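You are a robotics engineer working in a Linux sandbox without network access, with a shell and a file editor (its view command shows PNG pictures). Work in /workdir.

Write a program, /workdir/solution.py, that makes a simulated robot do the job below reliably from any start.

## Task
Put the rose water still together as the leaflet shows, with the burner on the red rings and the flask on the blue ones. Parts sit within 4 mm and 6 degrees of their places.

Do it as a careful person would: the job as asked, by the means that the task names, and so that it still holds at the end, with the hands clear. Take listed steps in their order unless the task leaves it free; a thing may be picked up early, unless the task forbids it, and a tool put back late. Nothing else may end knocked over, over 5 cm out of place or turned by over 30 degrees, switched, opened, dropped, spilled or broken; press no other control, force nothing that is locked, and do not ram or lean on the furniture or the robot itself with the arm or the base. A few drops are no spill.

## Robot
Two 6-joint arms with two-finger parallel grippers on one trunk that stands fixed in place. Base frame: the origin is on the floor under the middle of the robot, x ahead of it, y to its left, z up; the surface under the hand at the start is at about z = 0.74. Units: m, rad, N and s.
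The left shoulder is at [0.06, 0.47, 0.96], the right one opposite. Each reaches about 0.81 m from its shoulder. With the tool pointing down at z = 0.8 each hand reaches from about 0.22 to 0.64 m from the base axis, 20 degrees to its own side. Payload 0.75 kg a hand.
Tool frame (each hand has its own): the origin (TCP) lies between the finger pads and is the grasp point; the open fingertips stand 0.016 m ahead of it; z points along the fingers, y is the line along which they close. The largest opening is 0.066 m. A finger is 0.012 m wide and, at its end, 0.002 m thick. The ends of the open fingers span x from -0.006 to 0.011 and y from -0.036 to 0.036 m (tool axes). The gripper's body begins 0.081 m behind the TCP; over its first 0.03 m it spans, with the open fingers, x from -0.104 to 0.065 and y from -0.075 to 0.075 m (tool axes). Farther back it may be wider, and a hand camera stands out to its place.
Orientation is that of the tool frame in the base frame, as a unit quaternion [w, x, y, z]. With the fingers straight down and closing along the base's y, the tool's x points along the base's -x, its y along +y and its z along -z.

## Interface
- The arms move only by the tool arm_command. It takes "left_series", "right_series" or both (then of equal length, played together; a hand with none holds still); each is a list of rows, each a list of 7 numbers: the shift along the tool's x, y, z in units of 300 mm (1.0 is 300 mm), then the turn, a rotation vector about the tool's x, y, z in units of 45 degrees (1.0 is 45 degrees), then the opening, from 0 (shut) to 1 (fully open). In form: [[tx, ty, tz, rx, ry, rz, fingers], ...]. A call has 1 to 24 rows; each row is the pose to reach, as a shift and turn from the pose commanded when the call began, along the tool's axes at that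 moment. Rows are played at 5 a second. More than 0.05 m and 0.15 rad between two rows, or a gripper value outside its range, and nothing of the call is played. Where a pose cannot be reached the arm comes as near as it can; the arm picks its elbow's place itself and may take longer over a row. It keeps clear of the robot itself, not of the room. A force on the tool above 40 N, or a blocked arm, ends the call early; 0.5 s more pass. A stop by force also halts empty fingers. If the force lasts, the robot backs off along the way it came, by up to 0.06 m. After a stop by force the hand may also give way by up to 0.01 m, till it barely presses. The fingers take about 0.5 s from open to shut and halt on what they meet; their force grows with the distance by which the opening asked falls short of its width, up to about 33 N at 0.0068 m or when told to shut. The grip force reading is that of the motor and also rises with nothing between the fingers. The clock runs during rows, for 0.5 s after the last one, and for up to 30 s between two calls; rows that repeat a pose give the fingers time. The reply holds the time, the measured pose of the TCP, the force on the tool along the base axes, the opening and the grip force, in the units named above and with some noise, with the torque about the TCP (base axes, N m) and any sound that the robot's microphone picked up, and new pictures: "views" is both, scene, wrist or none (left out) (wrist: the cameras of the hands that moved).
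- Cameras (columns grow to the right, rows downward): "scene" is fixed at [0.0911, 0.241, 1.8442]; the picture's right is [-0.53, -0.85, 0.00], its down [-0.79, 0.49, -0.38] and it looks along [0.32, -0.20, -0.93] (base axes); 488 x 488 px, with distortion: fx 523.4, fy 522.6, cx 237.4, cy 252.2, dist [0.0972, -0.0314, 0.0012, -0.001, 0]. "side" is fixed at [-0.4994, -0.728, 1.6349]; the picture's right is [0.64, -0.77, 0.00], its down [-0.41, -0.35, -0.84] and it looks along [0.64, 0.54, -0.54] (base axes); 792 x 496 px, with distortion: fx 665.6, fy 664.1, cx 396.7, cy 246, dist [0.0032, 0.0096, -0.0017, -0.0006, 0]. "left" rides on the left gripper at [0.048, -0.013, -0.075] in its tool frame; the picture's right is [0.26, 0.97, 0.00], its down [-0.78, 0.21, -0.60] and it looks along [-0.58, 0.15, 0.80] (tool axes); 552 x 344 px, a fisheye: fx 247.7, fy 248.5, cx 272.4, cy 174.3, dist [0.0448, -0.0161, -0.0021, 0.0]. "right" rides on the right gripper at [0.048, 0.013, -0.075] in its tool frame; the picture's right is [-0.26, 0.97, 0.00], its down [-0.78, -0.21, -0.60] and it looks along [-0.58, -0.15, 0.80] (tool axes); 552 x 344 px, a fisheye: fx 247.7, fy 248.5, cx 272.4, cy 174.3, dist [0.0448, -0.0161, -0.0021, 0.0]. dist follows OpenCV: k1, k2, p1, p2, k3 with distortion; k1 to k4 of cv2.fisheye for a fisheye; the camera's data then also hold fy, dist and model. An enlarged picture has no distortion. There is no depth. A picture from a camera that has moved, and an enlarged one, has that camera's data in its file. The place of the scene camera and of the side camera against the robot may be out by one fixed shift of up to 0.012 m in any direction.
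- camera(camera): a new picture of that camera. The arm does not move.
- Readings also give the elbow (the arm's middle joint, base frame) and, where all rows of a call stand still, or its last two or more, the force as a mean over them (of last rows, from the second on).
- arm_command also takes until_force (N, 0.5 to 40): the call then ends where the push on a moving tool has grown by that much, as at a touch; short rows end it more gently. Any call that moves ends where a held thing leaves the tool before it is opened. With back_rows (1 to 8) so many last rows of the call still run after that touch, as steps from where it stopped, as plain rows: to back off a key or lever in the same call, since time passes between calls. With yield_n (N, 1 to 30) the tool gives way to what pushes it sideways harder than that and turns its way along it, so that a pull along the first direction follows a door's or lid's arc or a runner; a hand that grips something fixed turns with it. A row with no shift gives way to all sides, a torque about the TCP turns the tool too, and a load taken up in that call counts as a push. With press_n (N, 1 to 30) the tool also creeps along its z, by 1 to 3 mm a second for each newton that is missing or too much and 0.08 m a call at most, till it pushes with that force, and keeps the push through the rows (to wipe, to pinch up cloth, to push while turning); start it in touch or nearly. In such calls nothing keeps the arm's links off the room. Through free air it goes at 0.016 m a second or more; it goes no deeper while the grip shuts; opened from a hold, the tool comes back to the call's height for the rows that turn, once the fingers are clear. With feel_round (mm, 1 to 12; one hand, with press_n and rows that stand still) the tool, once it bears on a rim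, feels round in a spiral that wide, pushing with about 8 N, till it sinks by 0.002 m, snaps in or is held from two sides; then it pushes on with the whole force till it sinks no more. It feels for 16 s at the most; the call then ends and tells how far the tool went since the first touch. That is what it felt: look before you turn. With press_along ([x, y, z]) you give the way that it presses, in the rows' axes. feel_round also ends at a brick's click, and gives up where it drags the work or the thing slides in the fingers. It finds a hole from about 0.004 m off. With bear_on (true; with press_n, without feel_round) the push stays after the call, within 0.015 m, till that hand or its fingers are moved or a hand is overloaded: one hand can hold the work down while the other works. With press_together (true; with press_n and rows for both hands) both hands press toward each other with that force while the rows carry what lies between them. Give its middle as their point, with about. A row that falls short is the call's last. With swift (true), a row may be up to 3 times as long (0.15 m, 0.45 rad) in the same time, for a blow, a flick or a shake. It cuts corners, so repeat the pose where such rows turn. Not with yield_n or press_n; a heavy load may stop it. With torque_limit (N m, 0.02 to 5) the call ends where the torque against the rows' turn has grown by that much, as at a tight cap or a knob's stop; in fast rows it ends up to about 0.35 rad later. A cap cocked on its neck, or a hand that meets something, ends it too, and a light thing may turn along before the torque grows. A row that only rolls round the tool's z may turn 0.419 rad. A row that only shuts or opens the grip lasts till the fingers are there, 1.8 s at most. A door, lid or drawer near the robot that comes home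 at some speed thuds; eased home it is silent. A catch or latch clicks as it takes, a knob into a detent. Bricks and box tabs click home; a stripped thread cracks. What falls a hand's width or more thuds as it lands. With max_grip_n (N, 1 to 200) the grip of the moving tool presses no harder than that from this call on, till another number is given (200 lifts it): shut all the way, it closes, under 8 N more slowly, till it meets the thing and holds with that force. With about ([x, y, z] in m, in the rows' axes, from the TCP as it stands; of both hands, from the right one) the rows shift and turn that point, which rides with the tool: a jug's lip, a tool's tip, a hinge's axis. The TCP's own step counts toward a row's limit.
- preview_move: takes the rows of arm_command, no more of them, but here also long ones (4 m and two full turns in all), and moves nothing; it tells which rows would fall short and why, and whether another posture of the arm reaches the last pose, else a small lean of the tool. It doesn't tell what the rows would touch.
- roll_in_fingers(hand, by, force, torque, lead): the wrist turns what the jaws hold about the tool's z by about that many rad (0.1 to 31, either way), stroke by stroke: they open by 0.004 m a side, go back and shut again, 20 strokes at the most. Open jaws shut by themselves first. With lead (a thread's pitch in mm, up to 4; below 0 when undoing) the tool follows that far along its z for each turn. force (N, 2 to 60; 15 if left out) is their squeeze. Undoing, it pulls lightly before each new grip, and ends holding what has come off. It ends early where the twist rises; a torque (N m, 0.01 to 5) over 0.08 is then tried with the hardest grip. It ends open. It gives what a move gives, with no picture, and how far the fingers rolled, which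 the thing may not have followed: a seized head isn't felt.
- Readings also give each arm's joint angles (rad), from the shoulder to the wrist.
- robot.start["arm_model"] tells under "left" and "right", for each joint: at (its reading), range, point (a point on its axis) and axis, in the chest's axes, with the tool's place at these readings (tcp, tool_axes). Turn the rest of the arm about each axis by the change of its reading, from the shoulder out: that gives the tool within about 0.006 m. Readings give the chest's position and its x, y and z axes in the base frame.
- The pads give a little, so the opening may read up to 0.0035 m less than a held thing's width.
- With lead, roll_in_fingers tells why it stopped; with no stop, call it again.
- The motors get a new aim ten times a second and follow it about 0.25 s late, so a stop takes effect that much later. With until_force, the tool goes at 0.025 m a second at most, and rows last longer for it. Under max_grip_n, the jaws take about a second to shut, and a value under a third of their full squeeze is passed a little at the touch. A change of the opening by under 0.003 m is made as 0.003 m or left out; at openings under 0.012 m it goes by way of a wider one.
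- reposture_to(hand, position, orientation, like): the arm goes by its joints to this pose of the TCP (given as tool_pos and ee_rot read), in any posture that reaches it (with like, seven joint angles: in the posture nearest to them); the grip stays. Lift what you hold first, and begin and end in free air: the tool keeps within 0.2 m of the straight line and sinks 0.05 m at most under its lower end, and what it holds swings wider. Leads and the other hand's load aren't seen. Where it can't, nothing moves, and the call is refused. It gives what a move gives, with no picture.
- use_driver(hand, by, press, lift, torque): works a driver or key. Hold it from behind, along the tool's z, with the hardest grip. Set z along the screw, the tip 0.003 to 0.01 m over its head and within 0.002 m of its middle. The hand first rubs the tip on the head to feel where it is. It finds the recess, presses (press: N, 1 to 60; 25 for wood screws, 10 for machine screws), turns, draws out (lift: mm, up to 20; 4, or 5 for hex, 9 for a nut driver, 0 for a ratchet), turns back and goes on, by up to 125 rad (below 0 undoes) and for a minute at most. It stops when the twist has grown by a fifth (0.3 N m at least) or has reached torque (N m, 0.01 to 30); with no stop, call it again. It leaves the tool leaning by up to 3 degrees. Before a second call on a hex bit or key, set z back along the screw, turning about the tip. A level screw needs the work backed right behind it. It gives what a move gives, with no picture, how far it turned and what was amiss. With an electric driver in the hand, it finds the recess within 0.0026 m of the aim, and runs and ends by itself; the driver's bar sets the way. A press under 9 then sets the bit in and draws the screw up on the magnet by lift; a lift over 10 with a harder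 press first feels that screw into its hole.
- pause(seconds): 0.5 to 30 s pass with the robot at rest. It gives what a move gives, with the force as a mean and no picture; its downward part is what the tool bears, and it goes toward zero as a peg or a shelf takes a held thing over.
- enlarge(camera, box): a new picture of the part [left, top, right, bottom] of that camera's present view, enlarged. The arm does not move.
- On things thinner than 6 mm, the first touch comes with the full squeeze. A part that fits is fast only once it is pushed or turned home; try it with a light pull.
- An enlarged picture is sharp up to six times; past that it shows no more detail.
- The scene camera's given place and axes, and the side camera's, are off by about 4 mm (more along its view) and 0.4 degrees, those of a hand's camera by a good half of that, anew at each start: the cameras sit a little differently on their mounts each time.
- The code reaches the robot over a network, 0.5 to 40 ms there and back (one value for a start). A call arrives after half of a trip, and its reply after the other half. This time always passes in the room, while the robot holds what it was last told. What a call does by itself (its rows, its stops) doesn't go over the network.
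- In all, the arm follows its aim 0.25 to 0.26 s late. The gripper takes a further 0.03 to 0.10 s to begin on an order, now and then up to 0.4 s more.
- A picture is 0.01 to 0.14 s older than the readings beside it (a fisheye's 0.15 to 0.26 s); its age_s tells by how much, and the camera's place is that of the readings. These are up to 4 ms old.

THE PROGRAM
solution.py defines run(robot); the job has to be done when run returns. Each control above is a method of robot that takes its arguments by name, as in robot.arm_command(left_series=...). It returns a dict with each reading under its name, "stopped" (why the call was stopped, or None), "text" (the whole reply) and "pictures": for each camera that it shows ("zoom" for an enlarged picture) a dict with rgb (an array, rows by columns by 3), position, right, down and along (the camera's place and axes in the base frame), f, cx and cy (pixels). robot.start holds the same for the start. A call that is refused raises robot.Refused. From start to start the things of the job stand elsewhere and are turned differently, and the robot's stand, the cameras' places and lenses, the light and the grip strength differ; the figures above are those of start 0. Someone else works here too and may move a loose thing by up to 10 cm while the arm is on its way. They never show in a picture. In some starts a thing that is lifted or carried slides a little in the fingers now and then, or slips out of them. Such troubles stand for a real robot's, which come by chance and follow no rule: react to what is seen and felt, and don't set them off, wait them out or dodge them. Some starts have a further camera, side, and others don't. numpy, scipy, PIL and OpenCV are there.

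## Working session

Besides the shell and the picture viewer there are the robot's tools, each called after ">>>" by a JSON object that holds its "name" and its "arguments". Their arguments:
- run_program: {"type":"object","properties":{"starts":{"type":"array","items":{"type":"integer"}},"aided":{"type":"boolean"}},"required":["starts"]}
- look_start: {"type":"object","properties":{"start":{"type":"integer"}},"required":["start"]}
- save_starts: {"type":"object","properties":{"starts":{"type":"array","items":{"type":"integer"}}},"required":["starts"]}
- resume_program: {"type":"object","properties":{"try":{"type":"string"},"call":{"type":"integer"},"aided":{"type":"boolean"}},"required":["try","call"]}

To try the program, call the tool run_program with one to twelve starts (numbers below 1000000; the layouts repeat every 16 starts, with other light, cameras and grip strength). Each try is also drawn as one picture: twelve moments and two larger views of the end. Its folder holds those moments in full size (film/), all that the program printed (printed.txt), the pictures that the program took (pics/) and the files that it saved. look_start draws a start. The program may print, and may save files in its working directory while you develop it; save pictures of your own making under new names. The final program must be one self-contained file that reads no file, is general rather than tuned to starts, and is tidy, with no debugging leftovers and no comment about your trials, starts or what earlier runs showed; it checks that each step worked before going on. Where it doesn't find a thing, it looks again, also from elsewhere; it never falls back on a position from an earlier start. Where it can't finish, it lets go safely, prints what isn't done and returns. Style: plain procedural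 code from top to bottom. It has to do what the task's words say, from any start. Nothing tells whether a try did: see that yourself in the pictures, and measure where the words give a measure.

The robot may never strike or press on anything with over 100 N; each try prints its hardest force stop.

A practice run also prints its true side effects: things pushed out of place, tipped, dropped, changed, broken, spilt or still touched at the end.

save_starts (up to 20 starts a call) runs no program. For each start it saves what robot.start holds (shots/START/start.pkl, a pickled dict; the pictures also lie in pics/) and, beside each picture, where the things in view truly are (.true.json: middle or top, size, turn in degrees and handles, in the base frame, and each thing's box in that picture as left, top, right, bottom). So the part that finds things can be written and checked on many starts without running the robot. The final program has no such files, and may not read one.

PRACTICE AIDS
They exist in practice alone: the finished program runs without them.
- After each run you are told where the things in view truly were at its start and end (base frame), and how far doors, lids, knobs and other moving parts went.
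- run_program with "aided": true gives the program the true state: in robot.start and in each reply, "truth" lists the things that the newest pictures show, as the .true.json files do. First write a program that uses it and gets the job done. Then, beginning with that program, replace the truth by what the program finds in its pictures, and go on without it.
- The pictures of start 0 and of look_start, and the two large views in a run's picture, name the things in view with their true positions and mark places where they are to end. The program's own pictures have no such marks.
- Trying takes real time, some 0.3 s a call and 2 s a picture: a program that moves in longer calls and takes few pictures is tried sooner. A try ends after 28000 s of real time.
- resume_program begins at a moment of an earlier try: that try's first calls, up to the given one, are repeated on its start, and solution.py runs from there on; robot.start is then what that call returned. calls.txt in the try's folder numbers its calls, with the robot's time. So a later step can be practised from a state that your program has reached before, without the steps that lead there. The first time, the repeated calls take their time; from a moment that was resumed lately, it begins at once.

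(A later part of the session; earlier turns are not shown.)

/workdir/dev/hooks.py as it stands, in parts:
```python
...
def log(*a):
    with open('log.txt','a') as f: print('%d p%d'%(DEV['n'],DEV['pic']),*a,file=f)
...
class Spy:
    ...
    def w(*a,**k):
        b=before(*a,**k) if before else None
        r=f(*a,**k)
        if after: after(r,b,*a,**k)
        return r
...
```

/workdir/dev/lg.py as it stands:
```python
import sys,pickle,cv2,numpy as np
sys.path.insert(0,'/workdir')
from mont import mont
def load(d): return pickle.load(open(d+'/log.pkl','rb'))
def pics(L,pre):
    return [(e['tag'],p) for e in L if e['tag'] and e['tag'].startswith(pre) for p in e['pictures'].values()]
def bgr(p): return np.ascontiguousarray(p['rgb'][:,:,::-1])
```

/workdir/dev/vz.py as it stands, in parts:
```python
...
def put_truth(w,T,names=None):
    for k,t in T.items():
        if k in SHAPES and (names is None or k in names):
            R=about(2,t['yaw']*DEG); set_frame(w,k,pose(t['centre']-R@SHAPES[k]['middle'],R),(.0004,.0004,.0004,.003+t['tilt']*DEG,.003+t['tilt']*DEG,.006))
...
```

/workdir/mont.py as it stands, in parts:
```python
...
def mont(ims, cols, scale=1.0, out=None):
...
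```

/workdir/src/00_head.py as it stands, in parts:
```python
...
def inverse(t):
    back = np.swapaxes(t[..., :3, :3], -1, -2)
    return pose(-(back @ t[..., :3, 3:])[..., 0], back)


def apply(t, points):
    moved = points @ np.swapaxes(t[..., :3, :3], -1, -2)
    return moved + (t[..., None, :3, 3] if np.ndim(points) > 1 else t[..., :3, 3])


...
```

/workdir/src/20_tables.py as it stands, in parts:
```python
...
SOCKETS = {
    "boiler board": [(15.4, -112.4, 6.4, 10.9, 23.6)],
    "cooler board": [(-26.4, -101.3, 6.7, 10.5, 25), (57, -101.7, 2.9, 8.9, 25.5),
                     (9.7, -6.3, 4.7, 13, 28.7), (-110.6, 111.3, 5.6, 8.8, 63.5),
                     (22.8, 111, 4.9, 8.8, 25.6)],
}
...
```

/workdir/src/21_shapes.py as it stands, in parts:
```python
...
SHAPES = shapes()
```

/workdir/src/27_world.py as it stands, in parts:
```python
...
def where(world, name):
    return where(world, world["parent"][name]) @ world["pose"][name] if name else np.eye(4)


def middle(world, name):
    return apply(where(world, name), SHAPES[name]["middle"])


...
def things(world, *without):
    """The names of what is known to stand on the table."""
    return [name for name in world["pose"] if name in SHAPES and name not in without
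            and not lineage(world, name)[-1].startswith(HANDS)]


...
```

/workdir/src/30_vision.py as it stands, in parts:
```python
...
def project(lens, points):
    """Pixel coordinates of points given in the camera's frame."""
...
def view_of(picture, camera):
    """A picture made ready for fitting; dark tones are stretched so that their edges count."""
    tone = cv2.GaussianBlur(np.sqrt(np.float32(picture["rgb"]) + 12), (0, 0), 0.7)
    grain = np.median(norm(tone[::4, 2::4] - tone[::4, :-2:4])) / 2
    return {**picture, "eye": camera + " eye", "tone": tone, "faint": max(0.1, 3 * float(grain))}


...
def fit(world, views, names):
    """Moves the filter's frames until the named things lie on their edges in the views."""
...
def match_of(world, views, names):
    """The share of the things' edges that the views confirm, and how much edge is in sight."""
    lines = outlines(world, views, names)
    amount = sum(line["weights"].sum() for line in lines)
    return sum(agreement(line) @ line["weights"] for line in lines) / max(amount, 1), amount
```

>>> {"name": "run_program", "arguments": {"starts": [96,97,98,100,101,103,105,106,108,109,14], "aided": true}}

```text
start 96: the program ran to its end; ended at 14 s after 30 calls; force stops 0; side effects: none; picture: runs/021_start96/film.png
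truly, at the start (base frame, m): still base middle [0.508, 0.036, 0.751], turned -95.0 degrees; spirit burner middle [0.321, 0.233, 0.767], turned -4.0 degrees; wick holder middle [0.47, 0.335, 0.765], turned -95.0 degrees; stove ring middle [0.313, 0.414, 0.783], turned -113.0 degrees; copper boiler middle [0.513, 0.41, 0.782], turned -90.0 degrees; brass column middle [0.413, 0.333, 0.776], turned -90.0 degrees; petal basket middle [0.428, 0.243, 0.777], turned -90.0 degrees; onion dome middle [0.571, 0.293, 0.779], turned -173.0 degrees; blue flask middle [0.443, -0.179, 0.775], turned 60.0 degrees; small funnel middle [0.362, -0.099, 0.757], turned -170.0 degrees; tripod middle [0.575, -0.382, 0.792], turned 119.0 degrees; cooling bucket middle [0.307, -0.023, 0.775], turned -171.0 degrees; cooling coil middle [0.402, -0.351, 0.801], turned -171.0 degrees; swan neck pipe middle [0.55, -0.219, 0.797], turned -90.0 degrees; thermometer middle [0.289, -0.384, 0.763], turned 165.0 degrees; boiler board middle [0.438, 0.338, 0.752], turned -90.0 degrees
truly, at the end (base frame, m): still base middle [0.508, 0.036, 0.751], turned -95.0 degrees; spirit burner middle [0.321, 0.233, 0.767], turned -4.0 degrees; wick holder middle [0.47, 0.335, 0.765], turned -95.0 degrees; stove ring middle [0.313, 0.414, 0.783], turned -113.0 degrees; copper boiler middle [0.513, 0.41, 0.782], turned -90.0 degrees; brass column middle [0.413, 0.333, 0.776], turned -90.0 degrees; petal basket middle [0.428, 0.243, 0.777], turned -90.0 degrees; onion dome middle [0.571, 0.293, 0.779], turned -173.0 degrees; blue flask middle [0.443, -0.179, 0.775], turned 60.0 degrees; small funnel middle [0.362, -0.099, 0.757], turned -170.0 degrees; tripod middle [0.575, -0.382, 0.792], turned 119.0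 degrees; cooling bucket middle [0.307, -0.023, 0.775], turned -171.0 degrees; cooling coil middle [0.402, -0.351, 0.801], turned -171.0 degrees; swan neck pipe middle [0.55, -0.219, 0.797], turned -90.0 degrees; thermometer middle [0.289, -0.384, 0.763], turned 165.0 degrees; cooler board middle [0.438, -0.262, 0.771], turned -90.0 degrees

start 97: the program ran to its end; ended at 14 s after 28 calls; force stops 0; side effects: none; picture: runs/021_start97/film.png
truly, at the start (base frame, m): still base middle [0.437, 0.058, 0.751], turned -90.0 degrees; spirit burner middle [0.304, 0.273, 0.767], turned -81.0 degrees; wick holder middle [0.28, 0.47, 0.755], turned 53.0 degrees; stove ring middle [0.353, 0.445, 0.783], turned -95.0 degrees; copper boiler middle [0.544, 0.424, 0.782], turned 129.0 degrees; brass column middle [0.363, 0.349, 0.776], turned 116.0 degrees; petal basket middle [0.412, 0.264, 0.777], turned -95.0 degrees; onion dome middle [0.514, 0.285, 0.779], turned -95.0 degrees; blue flask middle [0.245, -0.183, 0.759], turned 82.0 degrees; small funnel middle [0.331, -0.103, 0.757], turned 112.0 degrees; tripod middle [0.503, -0.354, 0.795], turned -90.0 degrees; cooling bucket middle [0.458, -0.153, 0.785], turned 123.0 degrees; cooling coil middle [0.39, -0.276, 0.801], turned 122.0 degrees; swan neck pipe middle [0.55, -0.219, 0.797], turned -90.0 degrees; thermometer middle [0.388, -0.39, 0.764], turned -140.0 degrees; boiler board middle [0.43, 0.358, 0.752], turned -95.0 degrees
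truly, at the end (base frame, m): still base middle [0.437, 0.058, 0.751], turned -90.0 degrees; spirit burner middle [0.304, 0.273, 0.767], turned -81.0 degrees; wick holder middle [0.28, 0.47, 0.755], turned 53.0 degrees; stove ring middle [0.353, 0.445, 0.783], turned -95.0 degrees; copper boiler middle [0.544, 0.424, 0.782], turned 129.0 degrees; brass column middle [0.363, 0.349, 0.776], turned 116.0 degrees; petal basket middle [0.412, 0.264, 0.777], turned -95.0 degrees; onion dome middle [0.514, 0.285, 0.779], turned -95.0 degrees; blue flask middle [0.245, -0.183, 0.759], turned 82.0 degrees; small funnel middle [0.331, -0.103, 0.757], turned 112.0 degrees; tripod middle [0.503, -0.354, 0.795], turned -90.0 degrees; cooling bucket middle [0.458, -0.153, 0.785], turned 123.0 degrees; cooling coil middle [0.39, -0.276, 0.801], turned 122.0 degrees; swan neck pipe middle [0.55, -0.219, 0.797], turned -90.0 degrees; thermometer middle [0.388, -0.39, 0.764], turned -140.0 degrees; cooler board middle [0.438, -0.262, 0.771], turned -90.0 degrees

start 98: the program ran to its end; ended at 14 s after 28 calls; force stops 0; side effects: none; picture: runs/021_start98/film.png
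truly, at the start (base frame, m): still base middle [0.451, -0.023, 0.751], turned -173.0 degrees; spirit burner middle [0.338, 0.235, 0.767], turned 25.0 degrees; wick holder middle [0.404, 0.487, 0.755], turned -137.0 degrees; stove ring middle [0.316, 0.463, 0.781], turned 74.0 degrees; copper boiler middle [0.545, 0.484, 0.781], turned 152.0 degrees; brass column middle [0.413, 0.333, 0.776], turned -90.0 degrees; petal basket middle [0.44, 0.255, 0.777], turned -179.0 degrees; onion dome middle [0.526, 0.307, 0.779], turned -166.0 degrees; blue flask middle [0.308, -0.162, 0.775], turned 18.0 degrees; small funnel middle [0.359, -0.242, 0.767], turned 47.0 degrees; tripod middle [0.5, -0.382, 0.795], turned 98.0 degrees; cooling bucket middle [0.443, -0.17, 0.785], turned -90.0 degrees; cooling coil middle [0.516, -0.248, 0.781], turned -78.0 degrees; swan neck pipe middle [0.55, -0.219, 0.797], turned -90.0 degrees; thermometer middle [0.308, -0.356, 0.764], turned 131.0 degrees; cooler board middle [0.438, -0.262, 0.771], turned -90.0 degrees
truly, at the end (base frame, m): still base middle [0.451, -0.023, 0.751], turned -173.0 degrees; spirit burner middle [0.338, 0.235, 0.767], turned 25.0 degrees; wick holder middle [0.404, 0.487, 0.755], turned -137.0 degrees; stove ring middle [0.316, 0.463, 0.781], turned 74.0 degrees; copper boiler middle [0.545, 0.484, 0.781], turned 152.0 degrees; brass column middle [0.413, 0.333, 0.776], turned -90.0 degrees; petal basket middle [0.44, 0.255, 0.777], turned -179.0 degrees; onion dome middle [0.526, 0.307, 0.779], turned -166.0 degrees; blue flask middle [0.308, -0.162, 0.775], turned 18.0 degrees; small funnel middle [0.359, -0.242, 0.767], turned 47.0 degrees; tripod middle [0.5, -0.382, 0.795], turned 98.0 degrees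; cooling bucket middle [0.443, -0.17, 0.785], turned -90.0 degrees; cooling coil middle [0.516, -0.248, 0.781], turned -78.0 degrees; swan neck pipe middle [0.55, -0.219, 0.797], turned -90.0 degrees; thermometer middle [0.308, -0.356, 0.764], turned 131.0 degrees; cooler board middle [0.438, -0.262, 0.771], turned -90.0 degrees

start 100: the program ran to its end; ended at 13 s after 30 calls; force stops 0; side effects: none; picture: runs/021_start100/film.png
truly, at the start (base frame, m): still base middle [0.426, 0.039, 0.751], turned 13.0 degrees; spirit burner middle [0.335, 0.233, 0.767], turned 145.0 degrees; wick holder middle [0.388, 0.48, 0.755], turned -79.0 degrees; stove ring middle [0.337, 0.413, 0.783], turned -92.0 degrees; copper boiler middle [0.533, 0.394, 0.782], turned 2.0 degrees; brass column middle [0.394, 0.326, 0.776], turned -92.0 degrees; petal basket middle [0.406, 0.236, 0.777], turned -92.0 degrees; onion dome middle [0.531, 0.254, 0.779], turned 98.0 degrees; blue flask middle [0.243, -0.147, 0.76], turned 96.0 degrees; small funnel middle [0.372, -0.228, 0.767], turned -96.0 degrees; tripod middle [0.508, -0.349, 0.795], turned -89.0 degrees; cooling bucket middle [0.407, -0.15, 0.785], turned 93.0 degrees; cooling coil middle [0.283, -0.378, 0.791], turned 176.0 degrees; swan neck pipe middle [0.553, -0.213, 0.797], turned -89.0 degrees; thermometer middle [0.41, -0.351, 0.764], turned -87.0 degrees; cooler board middle [0.441, -0.257, 0.771], turned -89.0 degrees
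truly, at the end (base frame, m): still base middle [0.426, 0.039, 0.751], turned 13.0 degrees; spirit burner middle [0.335, 0.233, 0.767], turned 145.0 degrees; wick holder middle [0.388, 0.48, 0.755], turned -79.0 degrees; stove ring middle [0.337, 0.413, 0.783], turned -92.0 degrees; copper boiler middle [0.533, 0.394, 0.782], turned 2.0 degrees; brass column middle [0.394, 0.326, 0.776], turned -92.0 degrees; petal basket middle [0.406, 0.236, 0.777], turned -92.0 degrees; onion dome middle [0.531, 0.254, 0.779], turned 98.0 degrees; blue flask middle [0.243, -0.147, 0.76], turned 96.0 degrees; small funnel middle [0.372, -0.228, 0.767], turned -96.0 degrees; tripod middle [0.508, -0.349, 0.795], turned -89.0 degrees; cooling bucket middle [0.407, -0.15, 0.785], turned 93.0 degrees; cooling coil middle [0.283, -0.378, 0.791], turned 176.0 degrees; swan neck pipe middle [0.553, -0.213, 0.797], turned -89.0 degrees; thermometer middle [0.41, -0.351, 0.764], turned -87.0 degrees; boiler board middle [0.42, 0.331, 0.752], turned -92.0 degrees

start 101: the program ran to its end; ended at 14 s after 30 calls; force stops 0; side effects: none; picture: runs/021_start101/film.png
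truly, at the start (base frame, m): still base middle [0.467, 0.031, 0.751], turned -95.0 degrees; spirit burner middle [0.27, 0.263, 0.764], turned -110.0 degrees; wick holder middle [0.584, 0.386, 0.75], turned 91.0 degrees; stove ring middle [0.361, 0.452, 0.783], turned 80.0 degrees; copper boiler middle [0.571, 0.481, 0.779], turned 35.0 degrees; brass column middle [0.414, 0.337, 0.776], turned 7.0 degrees; petal basket middle [0.419, 0.262, 0.777], turned -85.0 degrees; onion dome middle [0.502, 0.35, 0.779], turned 44.0 degrees; blue flask middle [0.333, -0.102, 0.768], turned 73.0 degrees; small funnel middle [0.318, -0.223, 0.768], turned 27.0 degrees; tripod middle [0.433, -0.37, 0.795], turned -95.0 degrees; cooling bucket middle [0.409, -0.23, 0.785], turned -149.0 degrees; cooling coil middle [0.349, -0.479, 0.771], turned -178.0 degrees; swan neck pipe middle [0.531, -0.235, 0.797], turned -93.0 degrees; thermometer middle [0.284, -0.282, 0.764], turned -160.0 degrees; boiler board middle [0.42, 0.357, 0.752], turned -85.0 degrees
truly, at the end (base frame, m): still base middle [0.467, 0.031, 0.751], turned -95.0 degrees; spirit burner middle [0.27, 0.263, 0.764], turned -110.0 degrees; wick holder middle [0.584, 0.386, 0.75], turned 91.0 degrees; stove ring middle [0.361, 0.452, 0.783], turned 80.0 degrees; copper boiler middle [0.571, 0.481, 0.779], turned 35.0 degrees; brass column middle [0.414, 0.337, 0.776], turned 7.0 degrees; petal basket middle [0.419, 0.262, 0.777], turned -85.0 degrees; onion dome middle [0.502, 0.35, 0.779], turned 44.0 degrees; blue flask middle [0.333, -0.102, 0.768], turned 73.0 degrees; small funnel middle [0.318, -0.223, 0.768], turned 27.0 degrees; tripod middle [0.433, -0.37, 0.795], turned -95.0 degrees; cooling bucket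 middle [0.409, -0.23, 0.785], turned -149.0 degrees; cooling coil middle [0.349, -0.479, 0.771], turned -178.0 degrees; swan neck pipe middle [0.531, -0.235, 0.797], turned -93.0 degrees; thermometer middle [0.284, -0.282, 0.764], turned -160.0 degrees; cooler board middle [0.417, -0.272, 0.771], turned -93.0 degrees

start 103: the program ran to its end; ended at 14 s after 28 calls; force stops 0; side effects: none; picture: runs/021_start103/film.png
truly, at the start (base frame, m): still base middle [0.487, 0.091, 0.751], turned -69.0 degrees; spirit burner middle [0.471, 0.47, 0.767], turned -104.0 degrees; wick holder middle [0.305, 0.433, 0.765], turned 121.0 degrees; stove ring middle [0.352, 0.536, 0.781], turned 124.0 degrees; copper boiler middle [0.581, 0.468, 0.782], turned 79.0 degrees; brass column middle [0.397, 0.388, 0.776], turned -30.0 degrees; petal basket middle [0.428, 0.293, 0.777], turned -90.0 degrees; onion dome middle [0.508, 0.332, 0.779], turned 35.0 degrees; blue flask middle [0.366, -0.116, 0.775], turned -36.0 degrees; small funnel middle [0.288, 0.014, 0.757], turned -150.0 degrees; tripod middle [0.541, -0.33, 0.795], turned 91.0 degrees; cooling bucket middle [0.443, -0.12, 0.785], turned -90.0 degrees; cooling coil middle [0.367, -0.345, 0.801], turned -18.0 degrees; swan neck pipe middle [0.55, -0.169, 0.797], turned -90.0 degrees; thermometer middle [0.502, -0.208, 0.764], turned -39.0 degrees; cooler board middle [0.438, -0.212, 0.771], turned -90.0 degrees
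truly, at the end (base frame, m): still base middle [0.487, 0.091, 0.751], turned -69.0 degrees; spirit burner middle [0.471, 0.47, 0.767], turned -104.0 degrees; wick holder middle [0.305, 0.433, 0.765], turned 121.0 degrees; stove ring middle [0.352, 0.536, 0.781], turned 124.0 degrees; copper boiler middle [0.581, 0.468, 0.782], turned 79.0 degrees; brass column middle [0.397, 0.388, 0.776], turned -30.0 degrees; petal basket middle [0.428, 0.293, 0.777], turned -90.0 degrees; onion dome middle [0.508, 0.332, 0.779], turned 35.0 degrees; blue flask middle [0.366, -0.116, 0.775], turned -36.0 degrees; small funnel middle [0.288, 0.014, 0.757], turned -150.0 degrees; tripod middle [0.541, -0.33, 0.795], turned 91.0 degrees; cooling bucket middle [0.443, -0.12, 0.785], turned -90.0 degrees; cooling coil middle [0.367, -0.345, 0.801], turned -18.0 degrees; swan neck pipe middle [0.55, -0.169, 0.797], turned -90.0 degrees; thermometer middle [0.502, -0.208, 0.764], turned -39.0 degrees; cooler board middle [0.438, -0.212, 0.771], turned -90.0 degrees

start 105: the program ran to its end; ended at 15 s after 28 calls; force stops 0; side effects: none; picture: runs/021_start105/film.png
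truly, at the start (base frame, m): still base middle [0.39, 0.077, 0.751], turned -162.0 degrees; spirit burner middle [0.28, 0.312, 0.763], turned -62.0 degrees; wick holder middle [0.433, 0.401, 0.765], turned 43.0 degrees; stove ring middle [0.349, 0.45, 0.783], turned -171.0 degrees; copper boiler middle [0.563, 0.4, 0.782], turned 134.0 degrees; brass column middle [0.417, 0.334, 0.776], turned -91.0 degrees; petal basket middle [0.431, 0.244, 0.777], turned -91.0 degrees; onion dome middle [0.548, 0.239, 0.779], turned -127.0 degrees; blue flask middle [0.292, -0.074, 0.76], turned 176.0 degrees; small funnel middle [0.317, -0.179, 0.767], turned 107.0 degrees; tripod middle [0.413, -0.384, 0.795], turned -169.0 degrees; cooling bucket middle [0.427, -0.17, 0.785], turned -93.0 degrees; cooling coil middle [0.293, -0.463, 0.771], turned -3.0 degrees; swan neck pipe middle [0.532, -0.224, 0.797], turned -93.0 degrees; thermometer middle [0.474, -0.297, 0.764], turned -100.0 degrees; boiler board middle [0.442, 0.339, 0.752], turned -91.0 degrees
truly, at the end (base frame, m): still base middle [0.39, 0.077, 0.751], turned -162.0 degrees; spirit burner middle [0.28, 0.312, 0.763], turned -62.0 degrees; wick holder middle [0.433, 0.401, 0.765], turned 43.0 degrees; stove ring middle [0.349, 0.45, 0.783], turned -171.0 degrees; copper boiler middle [0.563, 0.4, 0.782], turned 134.0 degrees; brass column middle [0.417, 0.334, 0.776], turned -91.0 degrees; petal basket middle [0.431, 0.244, 0.777], turned -91.0 degrees; onion dome middle [0.548, 0.239, 0.779], turned -127.0 degrees; blue flask middle [0.292, -0.074, 0.76], turned 176.0 degrees; small funnel middle [0.317, -0.179, 0.767], turned 107.0 degrees; tripod middle [0.413, -0.384, 0.795], turned -169.0 degrees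; cooling bucket middle [0.427, -0.17, 0.785], turned -93.0 degrees; cooling coil middle [0.293, -0.463, 0.771], turned -3.0 degrees; swan neck pipe middle [0.532, -0.224, 0.797], turned -93.0 degrees; thermometer middle [0.474, -0.297, 0.764], turned -100.0 degrees; cooler board middle [0.418, -0.262, 0.771], turned -93.0 degrees

start 106: the program ran to its end; ended at 14 s after 28 calls; force stops 0; side effects: none; picture: runs/021_start106/film.png
truly, at the start (base frame, m): still base middle [0.536, 0.052, 0.751], turned 28.0 degrees; spirit burner middle [0.424, 0.261, 0.767], turned -92.0 degrees; wick holder middle [0.494, 0.44, 0.765], turned 88.0 degrees; stove ring middle [0.398, 0.42, 0.783], turned 33.0 degrees; copper boiler middle [0.634, 0.398, 0.782], turned 155.0 degrees; brass column middle [0.508, 0.345, 0.776], turned -92.0 degrees; petal basket middle [0.519, 0.254, 0.777], turned -92.0 degrees; onion dome middle [0.624, 0.249, 0.779], turned -53.0 degrees; blue flask middle [0.415, -0.146, 0.775], turned 155.0 degrees; small funnel middle [0.438, -0.237, 0.769], turned -90.0 degrees; tripod middle [0.662, -0.371, 0.795], turned 100.0 degrees; cooling bucket middle [0.543, -0.17, 0.785], turned -90.0 degrees; cooling coil middle [0.512, -0.325, 0.801], turned 6.0 degrees; swan neck pipe middle [0.65, -0.219, 0.797], turned -90.0 degrees; thermometer middle [0.387, -0.334, 0.754], turned -121.0 degrees; boiler board middle [0.533, 0.349, 0.752], turned -92.0 degrees
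truly, at the end (base frame, m): still base middle [0.536, 0.052, 0.751], turned 28.0 degrees; spirit burner middle [0.424, 0.261, 0.767], turned -92.0 degrees; wick holder middle [0.494, 0.44, 0.765], turned 88.0 degrees; stove ring middle [0.398, 0.42, 0.783], turned 33.0 degrees; copper boiler middle [0.634, 0.398, 0.782], turned 155.0 degrees; brass column middle [0.508, 0.345, 0.776], turned -92.0 degrees; petal basket middle [0.519, 0.254, 0.777], turned -92.0 degrees; onion dome middle [0.624, 0.249, 0.779], turned -53.0 degrees; blue flask middle [0.415, -0.146, 0.775], turned 155.0 degrees; small funnel middle [0.438, -0.237, 0.769], turned -90.0 degrees; tripod middle [0.662, -0.371, 0.795], turned 100.0 degrees; cooling bucket middle [0.543, -0.17, 0.785], turned -90.0 degrees; cooling coil middle [0.512, -0.325, 0.801], turned 6.0 degrees; swan neck pipe middle [0.65, -0.219, 0.797], turned -90.0 degrees; thermometer middle [0.387, -0.334, 0.754], turned -121.0 degrees; cooler board middle [0.538, -0.262, 0.771], turned -90.0 degrees

start 108: the program ran to its end; ended at 14 s after 30 calls; force stops 0; side effects: none; picture: runs/021_start108/film.png
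truly, at the start (base frame, m): still base middle [0.513, 0.042, 0.751], turned -98.0 degrees; spirit burner middle [0.352, 0.259, 0.767], turned 66.0 degrees; wick holder middle [0.331, 0.319, 0.755], turned -165.0 degrees; stove ring middle [0.435, 0.455, 0.783], turned 49.0 degrees; copper boiler middle [0.621, 0.494, 0.779], turned -86.0 degrees; brass column middle [0.463, 0.333, 0.776], turned -90.0 degrees; petal basket middle [0.452, 0.233, 0.777], turned 67.0 degrees; onion dome middle [0.545, 0.308, 0.779], turned -49.0 degrees; blue flask middle [0.383, -0.103, 0.769], turned -4.0 degrees; small funnel middle [0.364, -0.197, 0.767], turned -35.0 degrees; tripod middle [0.553, -0.354, 0.795], turned -90.0 degrees; cooling bucket middle [0.517, -0.171, 0.785], turned -157.0 degrees; cooling coil middle [0.44, -0.311, 0.801], turned -78.0 degrees; swan neck pipe middle [0.6, -0.219, 0.797], turned -90.0 degrees; thermometer middle [0.648, -0.329, 0.754], turned -23.0 degrees; boiler board middle [0.488, 0.338, 0.752], turned -90.0 degrees
truly, at the end (base frame, m): still base middle [0.513, 0.042, 0.751], turned -98.0 degrees; spirit burner middle [0.352, 0.259, 0.767], turned 66.0 degrees; wick holder middle [0.331, 0.319, 0.755], turned -165.0 degrees; stove ring middle [0.435, 0.455, 0.783], turned 49.0 degrees; copper boiler middle [0.621, 0.494, 0.779], turned -86.0 degrees; brass column middle [0.463, 0.333, 0.776], turned -90.0 degrees; petal basket middle [0.452, 0.233, 0.777], turned 67.0 degrees; onion dome middle [0.545, 0.308, 0.779], turned -49.0 degrees; blue flask middle [0.383, -0.103, 0.769], turned -4.0 degrees; small funnel middle [0.364, -0.197, 0.767], turned -35.0 degrees; tripod middle [0.553, -0.354, 0.795], turned -90.0 degrees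; cooling bucket middle [0.517, -0.171, 0.785], turned -157.0 degrees; cooling coil middle [0.44, -0.311, 0.801], turned -78.0 degrees; swan neck pipe middle [0.6, -0.219, 0.797], turned -90.0 degrees; thermometer middle [0.648, -0.329, 0.754], turned -23.0 degrees; cooler board middle [0.488, -0.262, 0.771], turned -90.0 degrees

start 109: the program ran to its end; ended at 13 s after 28 calls; force stops 0; side effects: none; picture: runs/021_start109/film.png
truly, at the start (base frame, m): still base middle [0.522, 0.039, 0.751], turned 74.0 degrees; spirit burner middle [0.382, 0.25, 0.765], turned -117.0 degrees; wick holder middle [0.66, 0.3, 0.765], turned 1.0 degrees; stove ring middle [0.38, 0.376, 0.781], turned -78.0 degrees; copper boiler middle [0.577, 0.439, 0.782], turned 78.0 degrees; brass column middle [0.513, 0.333, 0.776], turned -90.0 degrees; petal basket middle [0.472, 0.255, 0.777], turned 139.0 degrees; onion dome middle [0.6, 0.263, 0.779], turned 96.0 degrees; blue flask middle [0.39, -0.159, 0.775], turned -124.0 degrees; small funnel middle [0.4, -0.225, 0.767], turned -70.0 degrees; tripod middle [0.449, -0.4, 0.795], turned 123.0 degrees; cooling bucket middle [0.56, -0.189, 0.785], turned -25.0 degrees; cooling coil middle [0.572, -0.311, 0.801], turned -41.0 degrees; swan neck pipe middle [0.643, -0.238, 0.797], turned -92.0 degrees; thermometer middle [0.407, -0.301, 0.764], turned -109.0 degrees; boiler board middle [0.538, 0.338, 0.752], turned -90.0 degrees
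truly, at the end (base frame, m): still base middle [0.522, 0.039, 0.751], turned 74.0 degrees; spirit burner middle [0.382, 0.25, 0.765], turned -117.0 degrees; wick holder middle [0.66, 0.3, 0.765], turned 1.0 degrees; stove ring middle [0.38, 0.376, 0.781], turned -78.0 degrees; copper boiler middle [0.577, 0.439, 0.782], turned 78.0 degrees; brass column middle [0.513, 0.333, 0.776], turned -90.0 degrees; petal basket middle [0.472, 0.255, 0.777], turned 139.0 degrees; onion dome middle [0.6, 0.263, 0.779], turned 96.0 degrees; blue flask middle [0.39, -0.159, 0.775], turned -124.0 degrees; small funnel middle [0.4, -0.225, 0.767], turned -70.0 degrees; tripod middle [0.449, -0.4, 0.795], turned 123.0 degrees; cooling bucket middle [0.56, -0.189, 0.785], turned -25.0 degrees; cooling coil middle [0.572, -0.311, 0.801], turned -41.0 degrees; swan neck pipe middle [0.643, -0.238, 0.797], turned -92.0 degrees; thermometer middle [0.407, -0.301, 0.764], turned -109.0 degrees; cooler board middle [0.53, -0.277, 0.771], turned -92.0 degrees

start 14: the program ran to its end; ended at 14 s after 26 calls; force stops 0; side effects: none; picture: runs/021_start14/film.png
truly, at the start (base frame, m): still base middle [0.455, 0.098, 0.751], turned 176.0 degrees; spirit burner middle [0.325, 0.262, 0.767], turned 30.0 degrees; wick holder middle [0.464, 0.298, 0.765], turned -21.0 degrees; stove ring middle [0.294, 0.421, 0.783], turned 45.0 degrees; copper boiler middle [0.604, 0.44, 0.778], turned 120.0 degrees; brass column middle [0.406, 0.46, 0.776], turned -130.0 degrees; petal basket middle [0.468, 0.364, 0.777], turned 97.0 degrees; onion dome middle [0.464, 0.232, 0.779], turned -123.0 degrees; blue flask middle [0.436, -0.169, 0.775], turned -122.0 degrees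; small funnel middle [0.33, -0.214, 0.767], turned -24.0 degrees; tripod middle [0.53, -0.368, 0.795], turned -160.0 degrees; cooling bucket middle [0.335, -0.051, 0.775], turned -168.0 degrees; cooling coil middle [0.454, -0.257, 0.801], turned 167.0 degrees; swan neck pipe middle [0.543, -0.22, 0.797], turned -87.0 degrees; thermometer middle [0.282, -0.334, 0.754], turned -62.0 degrees; boiler board middle [0.438, 0.338, 0.752], turned -90.0 degrees
truly, at the end (base frame, m): still base middle [0.455, 0.098, 0.751], turned 176.0 degrees; spirit burner middle [0.325, 0.262, 0.767], turned 30.0 degrees; wick holder middle [0.464, 0.298, 0.765], turned -21.0 degrees; stove ring middle [0.294, 0.421, 0.783], turned 45.0 degrees; copper boiler middle [0.604, 0.44, 0.778], turned 120.0 degrees; brass column middle [0.406, 0.46, 0.776], turned -130.0 degrees; petal basket middle [0.468, 0.364, 0.777], turned 97.0 degrees; onion dome middle [0.464, 0.232, 0.779], turned -123.0 degrees; blue flask middle [0.436, -0.169, 0.775], turned -122.0 degrees; small funnel middle [0.33, -0.214, 0.767], turned -24.0 degrees; tripod middle [0.53, -0.368, 0.795], turned -160.0 degrees; cooling bucket middle [0.335, -0.051, 0.775], turned -168.0 degrees; cooling coil middle [0.454, -0.257, 0.801], turned 167.0 degrees; swan neck pipe middle [0.543, -0.22, 0.797], turned -87.0 degrees; thermometer middle [0.282, -0.334, 0.754], turned -62.0 degrees; cooler board middle [0.433, -0.269, 0.771], turned -87.0 degrees
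```

```bash
cd /workdir; cat > dev/t.py <<'E'
from vz import *
ims=[]
for s in (98,100,101,105,97,14):
    V,W,T=pickle.load(open('runs/021_start%d/top.pkl'%s,'rb')); ims.append(np.ascontiguousarray(np.rot90(bgr(V['scene'])[80:1520,50:700])))
mont(ims,2,.54,'v/a.png')
E
python dev/t.py
```

```text
(no output)
```

View /workdir/v/a.png

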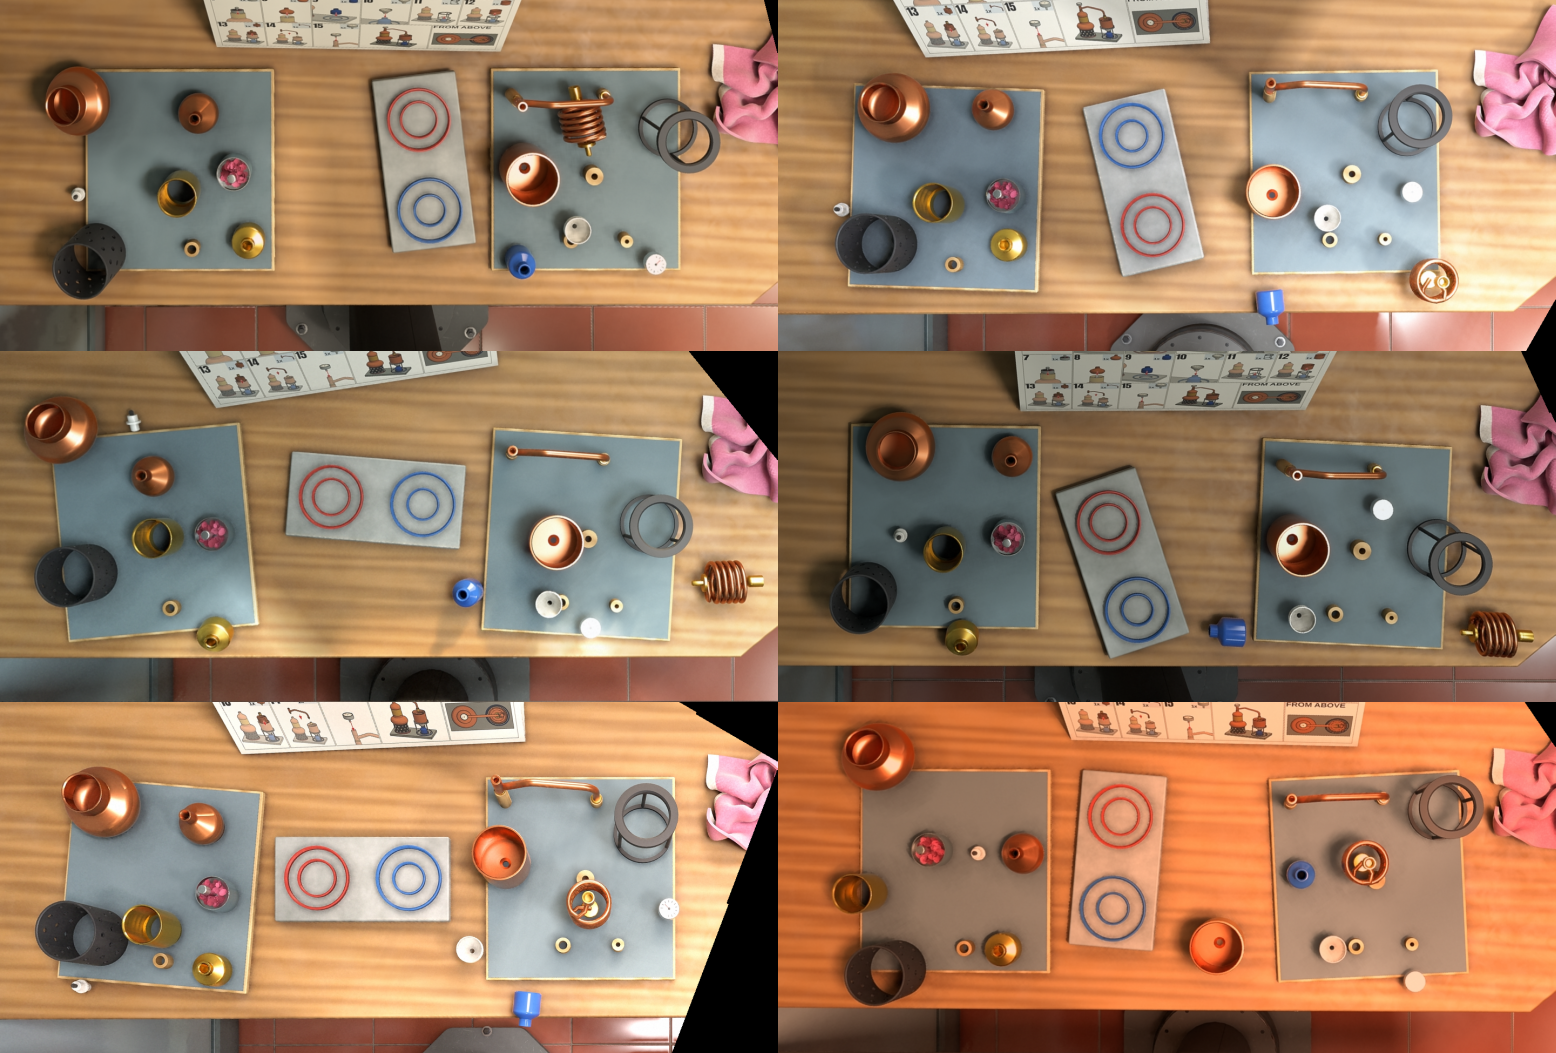

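```bash
cd /workdir; cat > dev/t.py <<'E'
from vz import *
C={}
for f in sorted(glob.glob('runs/02[01]_*/top.pkl')):
    V,W,T=pickle.load(open(f,'rb')); w=W['scene']; v=view_of(V['scene'],'scene top'); put_truth(w,{k:t for k,t in T.items() if t.get('tilt',99)<5})
    N=things(w,'leaflet'); fit(w,[v],N); L=np.log(np.float32(v['rgb'])+10); eye=inverse(where(w,v['eye']))
    def px(P): p=project(v,apply(eye,P)).round().astype(int); return L[p[:,1].clip(0,L.shape[0]-1),p[:,0].clip(0,L.shape[1]-1)]
    g=np.mgrid[-.12:.12:.01,-.12:.12:.01,.01:.02:1].reshape(3,-1).T
    ref=np.median(np.vstack([px(apply(where(w,k),g)) for k in SOCKETS]),0)
    for k in N+['table','leaflet']:
        if k=='table': P=g*[1,5,0]+[.45,0,.74]
        elif k=='base': P=apply(where(w,k),g*[1,.4,1.6])
        elif k in SOCKETS: P=apply(where(w,k),g)
        elif k not in w['pose']: continue
        else: P=apply(where(w,k),SHAPES[k]['skin']*1.0); P=P if k in('tripod','coil','pipe','stove','column') else middle(w,k)+.8*(P-middle(w,k))
        c=px(P)-ref; c=np.c_[c[:,0]-c[:,1],c[:,2]-c[:,1],c[:,1]]
        C.setdefault(k,[]).append(np.r_[np.median(c,0),np.subtract(*np.percentile(c,[75,25],0))/1.35,match_of(w,[v],[k])[0] if k in SHAPES else 0])
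    print(f[9:18],ref,T.get('leaflet',{}).get('centre'),T.get('leaflet',{}).get('yaw'),where(w,v['eye'])[:3,3])
for k,c in C.items(): c=np.array(c); print('%-12s'%k,c.mean(0)[:3],c.std(0)[:3],c.mean(0)[3:6],'match %.2f %.2f'%(c[:,6].min(),c[:,6].mean()))
E
python dev/t.py
```

```text
start99/t [5.1  5.15 5.1 ] None None [0.14 0.07 1.89]
start100/ [4.95 5.02 5.04] None None [ 0.33 -0.12  1.84]
start101/ [4.8  4.92 4.94] None None [ 0.47 -0.15  1.91]
start103/ [4.94 5.04 5.06] None None [ 0.34 -0.06  2.26]
start105/ [4.53 4.64 4.65] None None [0.76 0.18 2.16]
start106/ [5.05 5.11 5.08] None None [ 0.1  -0.03  2.21]
start108/ [4.88 4.96 4.96] None None [ 0.09 -0.2   2.17]
start109/ [5.08 5.15 5.16] None None [ 0.42 -0.09  1.85]
start14/t [5.07 4.85 4.66] None None [ 0.46 -0.13  1.86]
start96/t [4.61 4.68 4.69] None None [ 0.55 -0.09  1.89]
start97/t [5.04 5.08 5.09] None None [ 0.21 -0.3   1.77]
start98/t [4.81 4.87 4.83] None None [0.81 0.1  2.17]
base         [ 0.08 -0.05  0.24] [0.01 0.01 0.06] [0.01 0.01 0.16] match 0.49 0.55
burner       [ 0.28 -0.86 -0.19] [0.02 0.02 0.1 ] [0.06 0.11 0.26] match 0.67 0.72
wick         [ 0.08 -0.05  0.41] [0.02 0.02 0.06] [0.02 0.02 0.14] match 0.70 0.77
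stove        [ 0.09 -0.03 -0.89] [0.03 0.01 0.05] [0.05 0.04 0.25] match 0.77 0.82
boiler       [ 0.57 -0.46 -0.65] [0.02 0.01 0.07] [0.18 0.08 0.44] match 0.69 0.72
column       [ 0.18 -0.47 -0.39] [0.03 0.07 0.07] [0.14 0.27 0.2 ] match 0.67 0.71
basket       [ 0.47  0.05 -0.46] [0.06 0.02 0.11] [0.45 0.13 0.3 ] match 0.61 0.68
dome         [ 0.59 -0.48 -0.65] [0.02 0.01 0.09] [0.06 0.05 0.33] match 0.70 0.76
flask        [-0.38  0.53 -0.28] [0.03 0.02 0.06] [0.09 0.05 0.24] match 0.66 0.74
tripod       [ 0.09 -0.03 -0.31] [0.02 0.01 0.11] [0.07 0.06 0.34] match 0.79 0.84
bucket       [ 0.6  -0.47 -0.31] [0.13 0.08 0.34] [0.37 0.27 0.91] match 0.67 0.73
pipe         [ 0.43 -0.34 -0.33] [0.04 0.04 0.07] [0.2  0.19 0.36] match 0.59 0.75
cooler board [-0.02  0.01  0.13] [0.01 0.01 0.04] [0.03 0.02 0.15] match 0.35 0.45
boiler board [-0.04  0.01 -0.1 ] [0.01 0.01 0.05] [0.06 0.02 0.26] match 0.36 0.48
table        [ 0.15 -0.1   0.07] [0.06 0.08 0.04] [0.25 0.26 0.27] match 0.00 0.00
funnel       [ 0.09 -0.07  0.42] [0.02 0.02 0.06] [0.02 0.03 0.12] match 0.63 0.68
coil         [ 0.46 -0.4  -0.37] [0.04 0.03 0.1 ] [0.28 0.26 0.62] match 0.44 0.48
thermometer  [ 0.07 -0.01  0.6 ] [0.04 0.01 0.13] [0.   0.   0.02] match 0.68 0.77
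```

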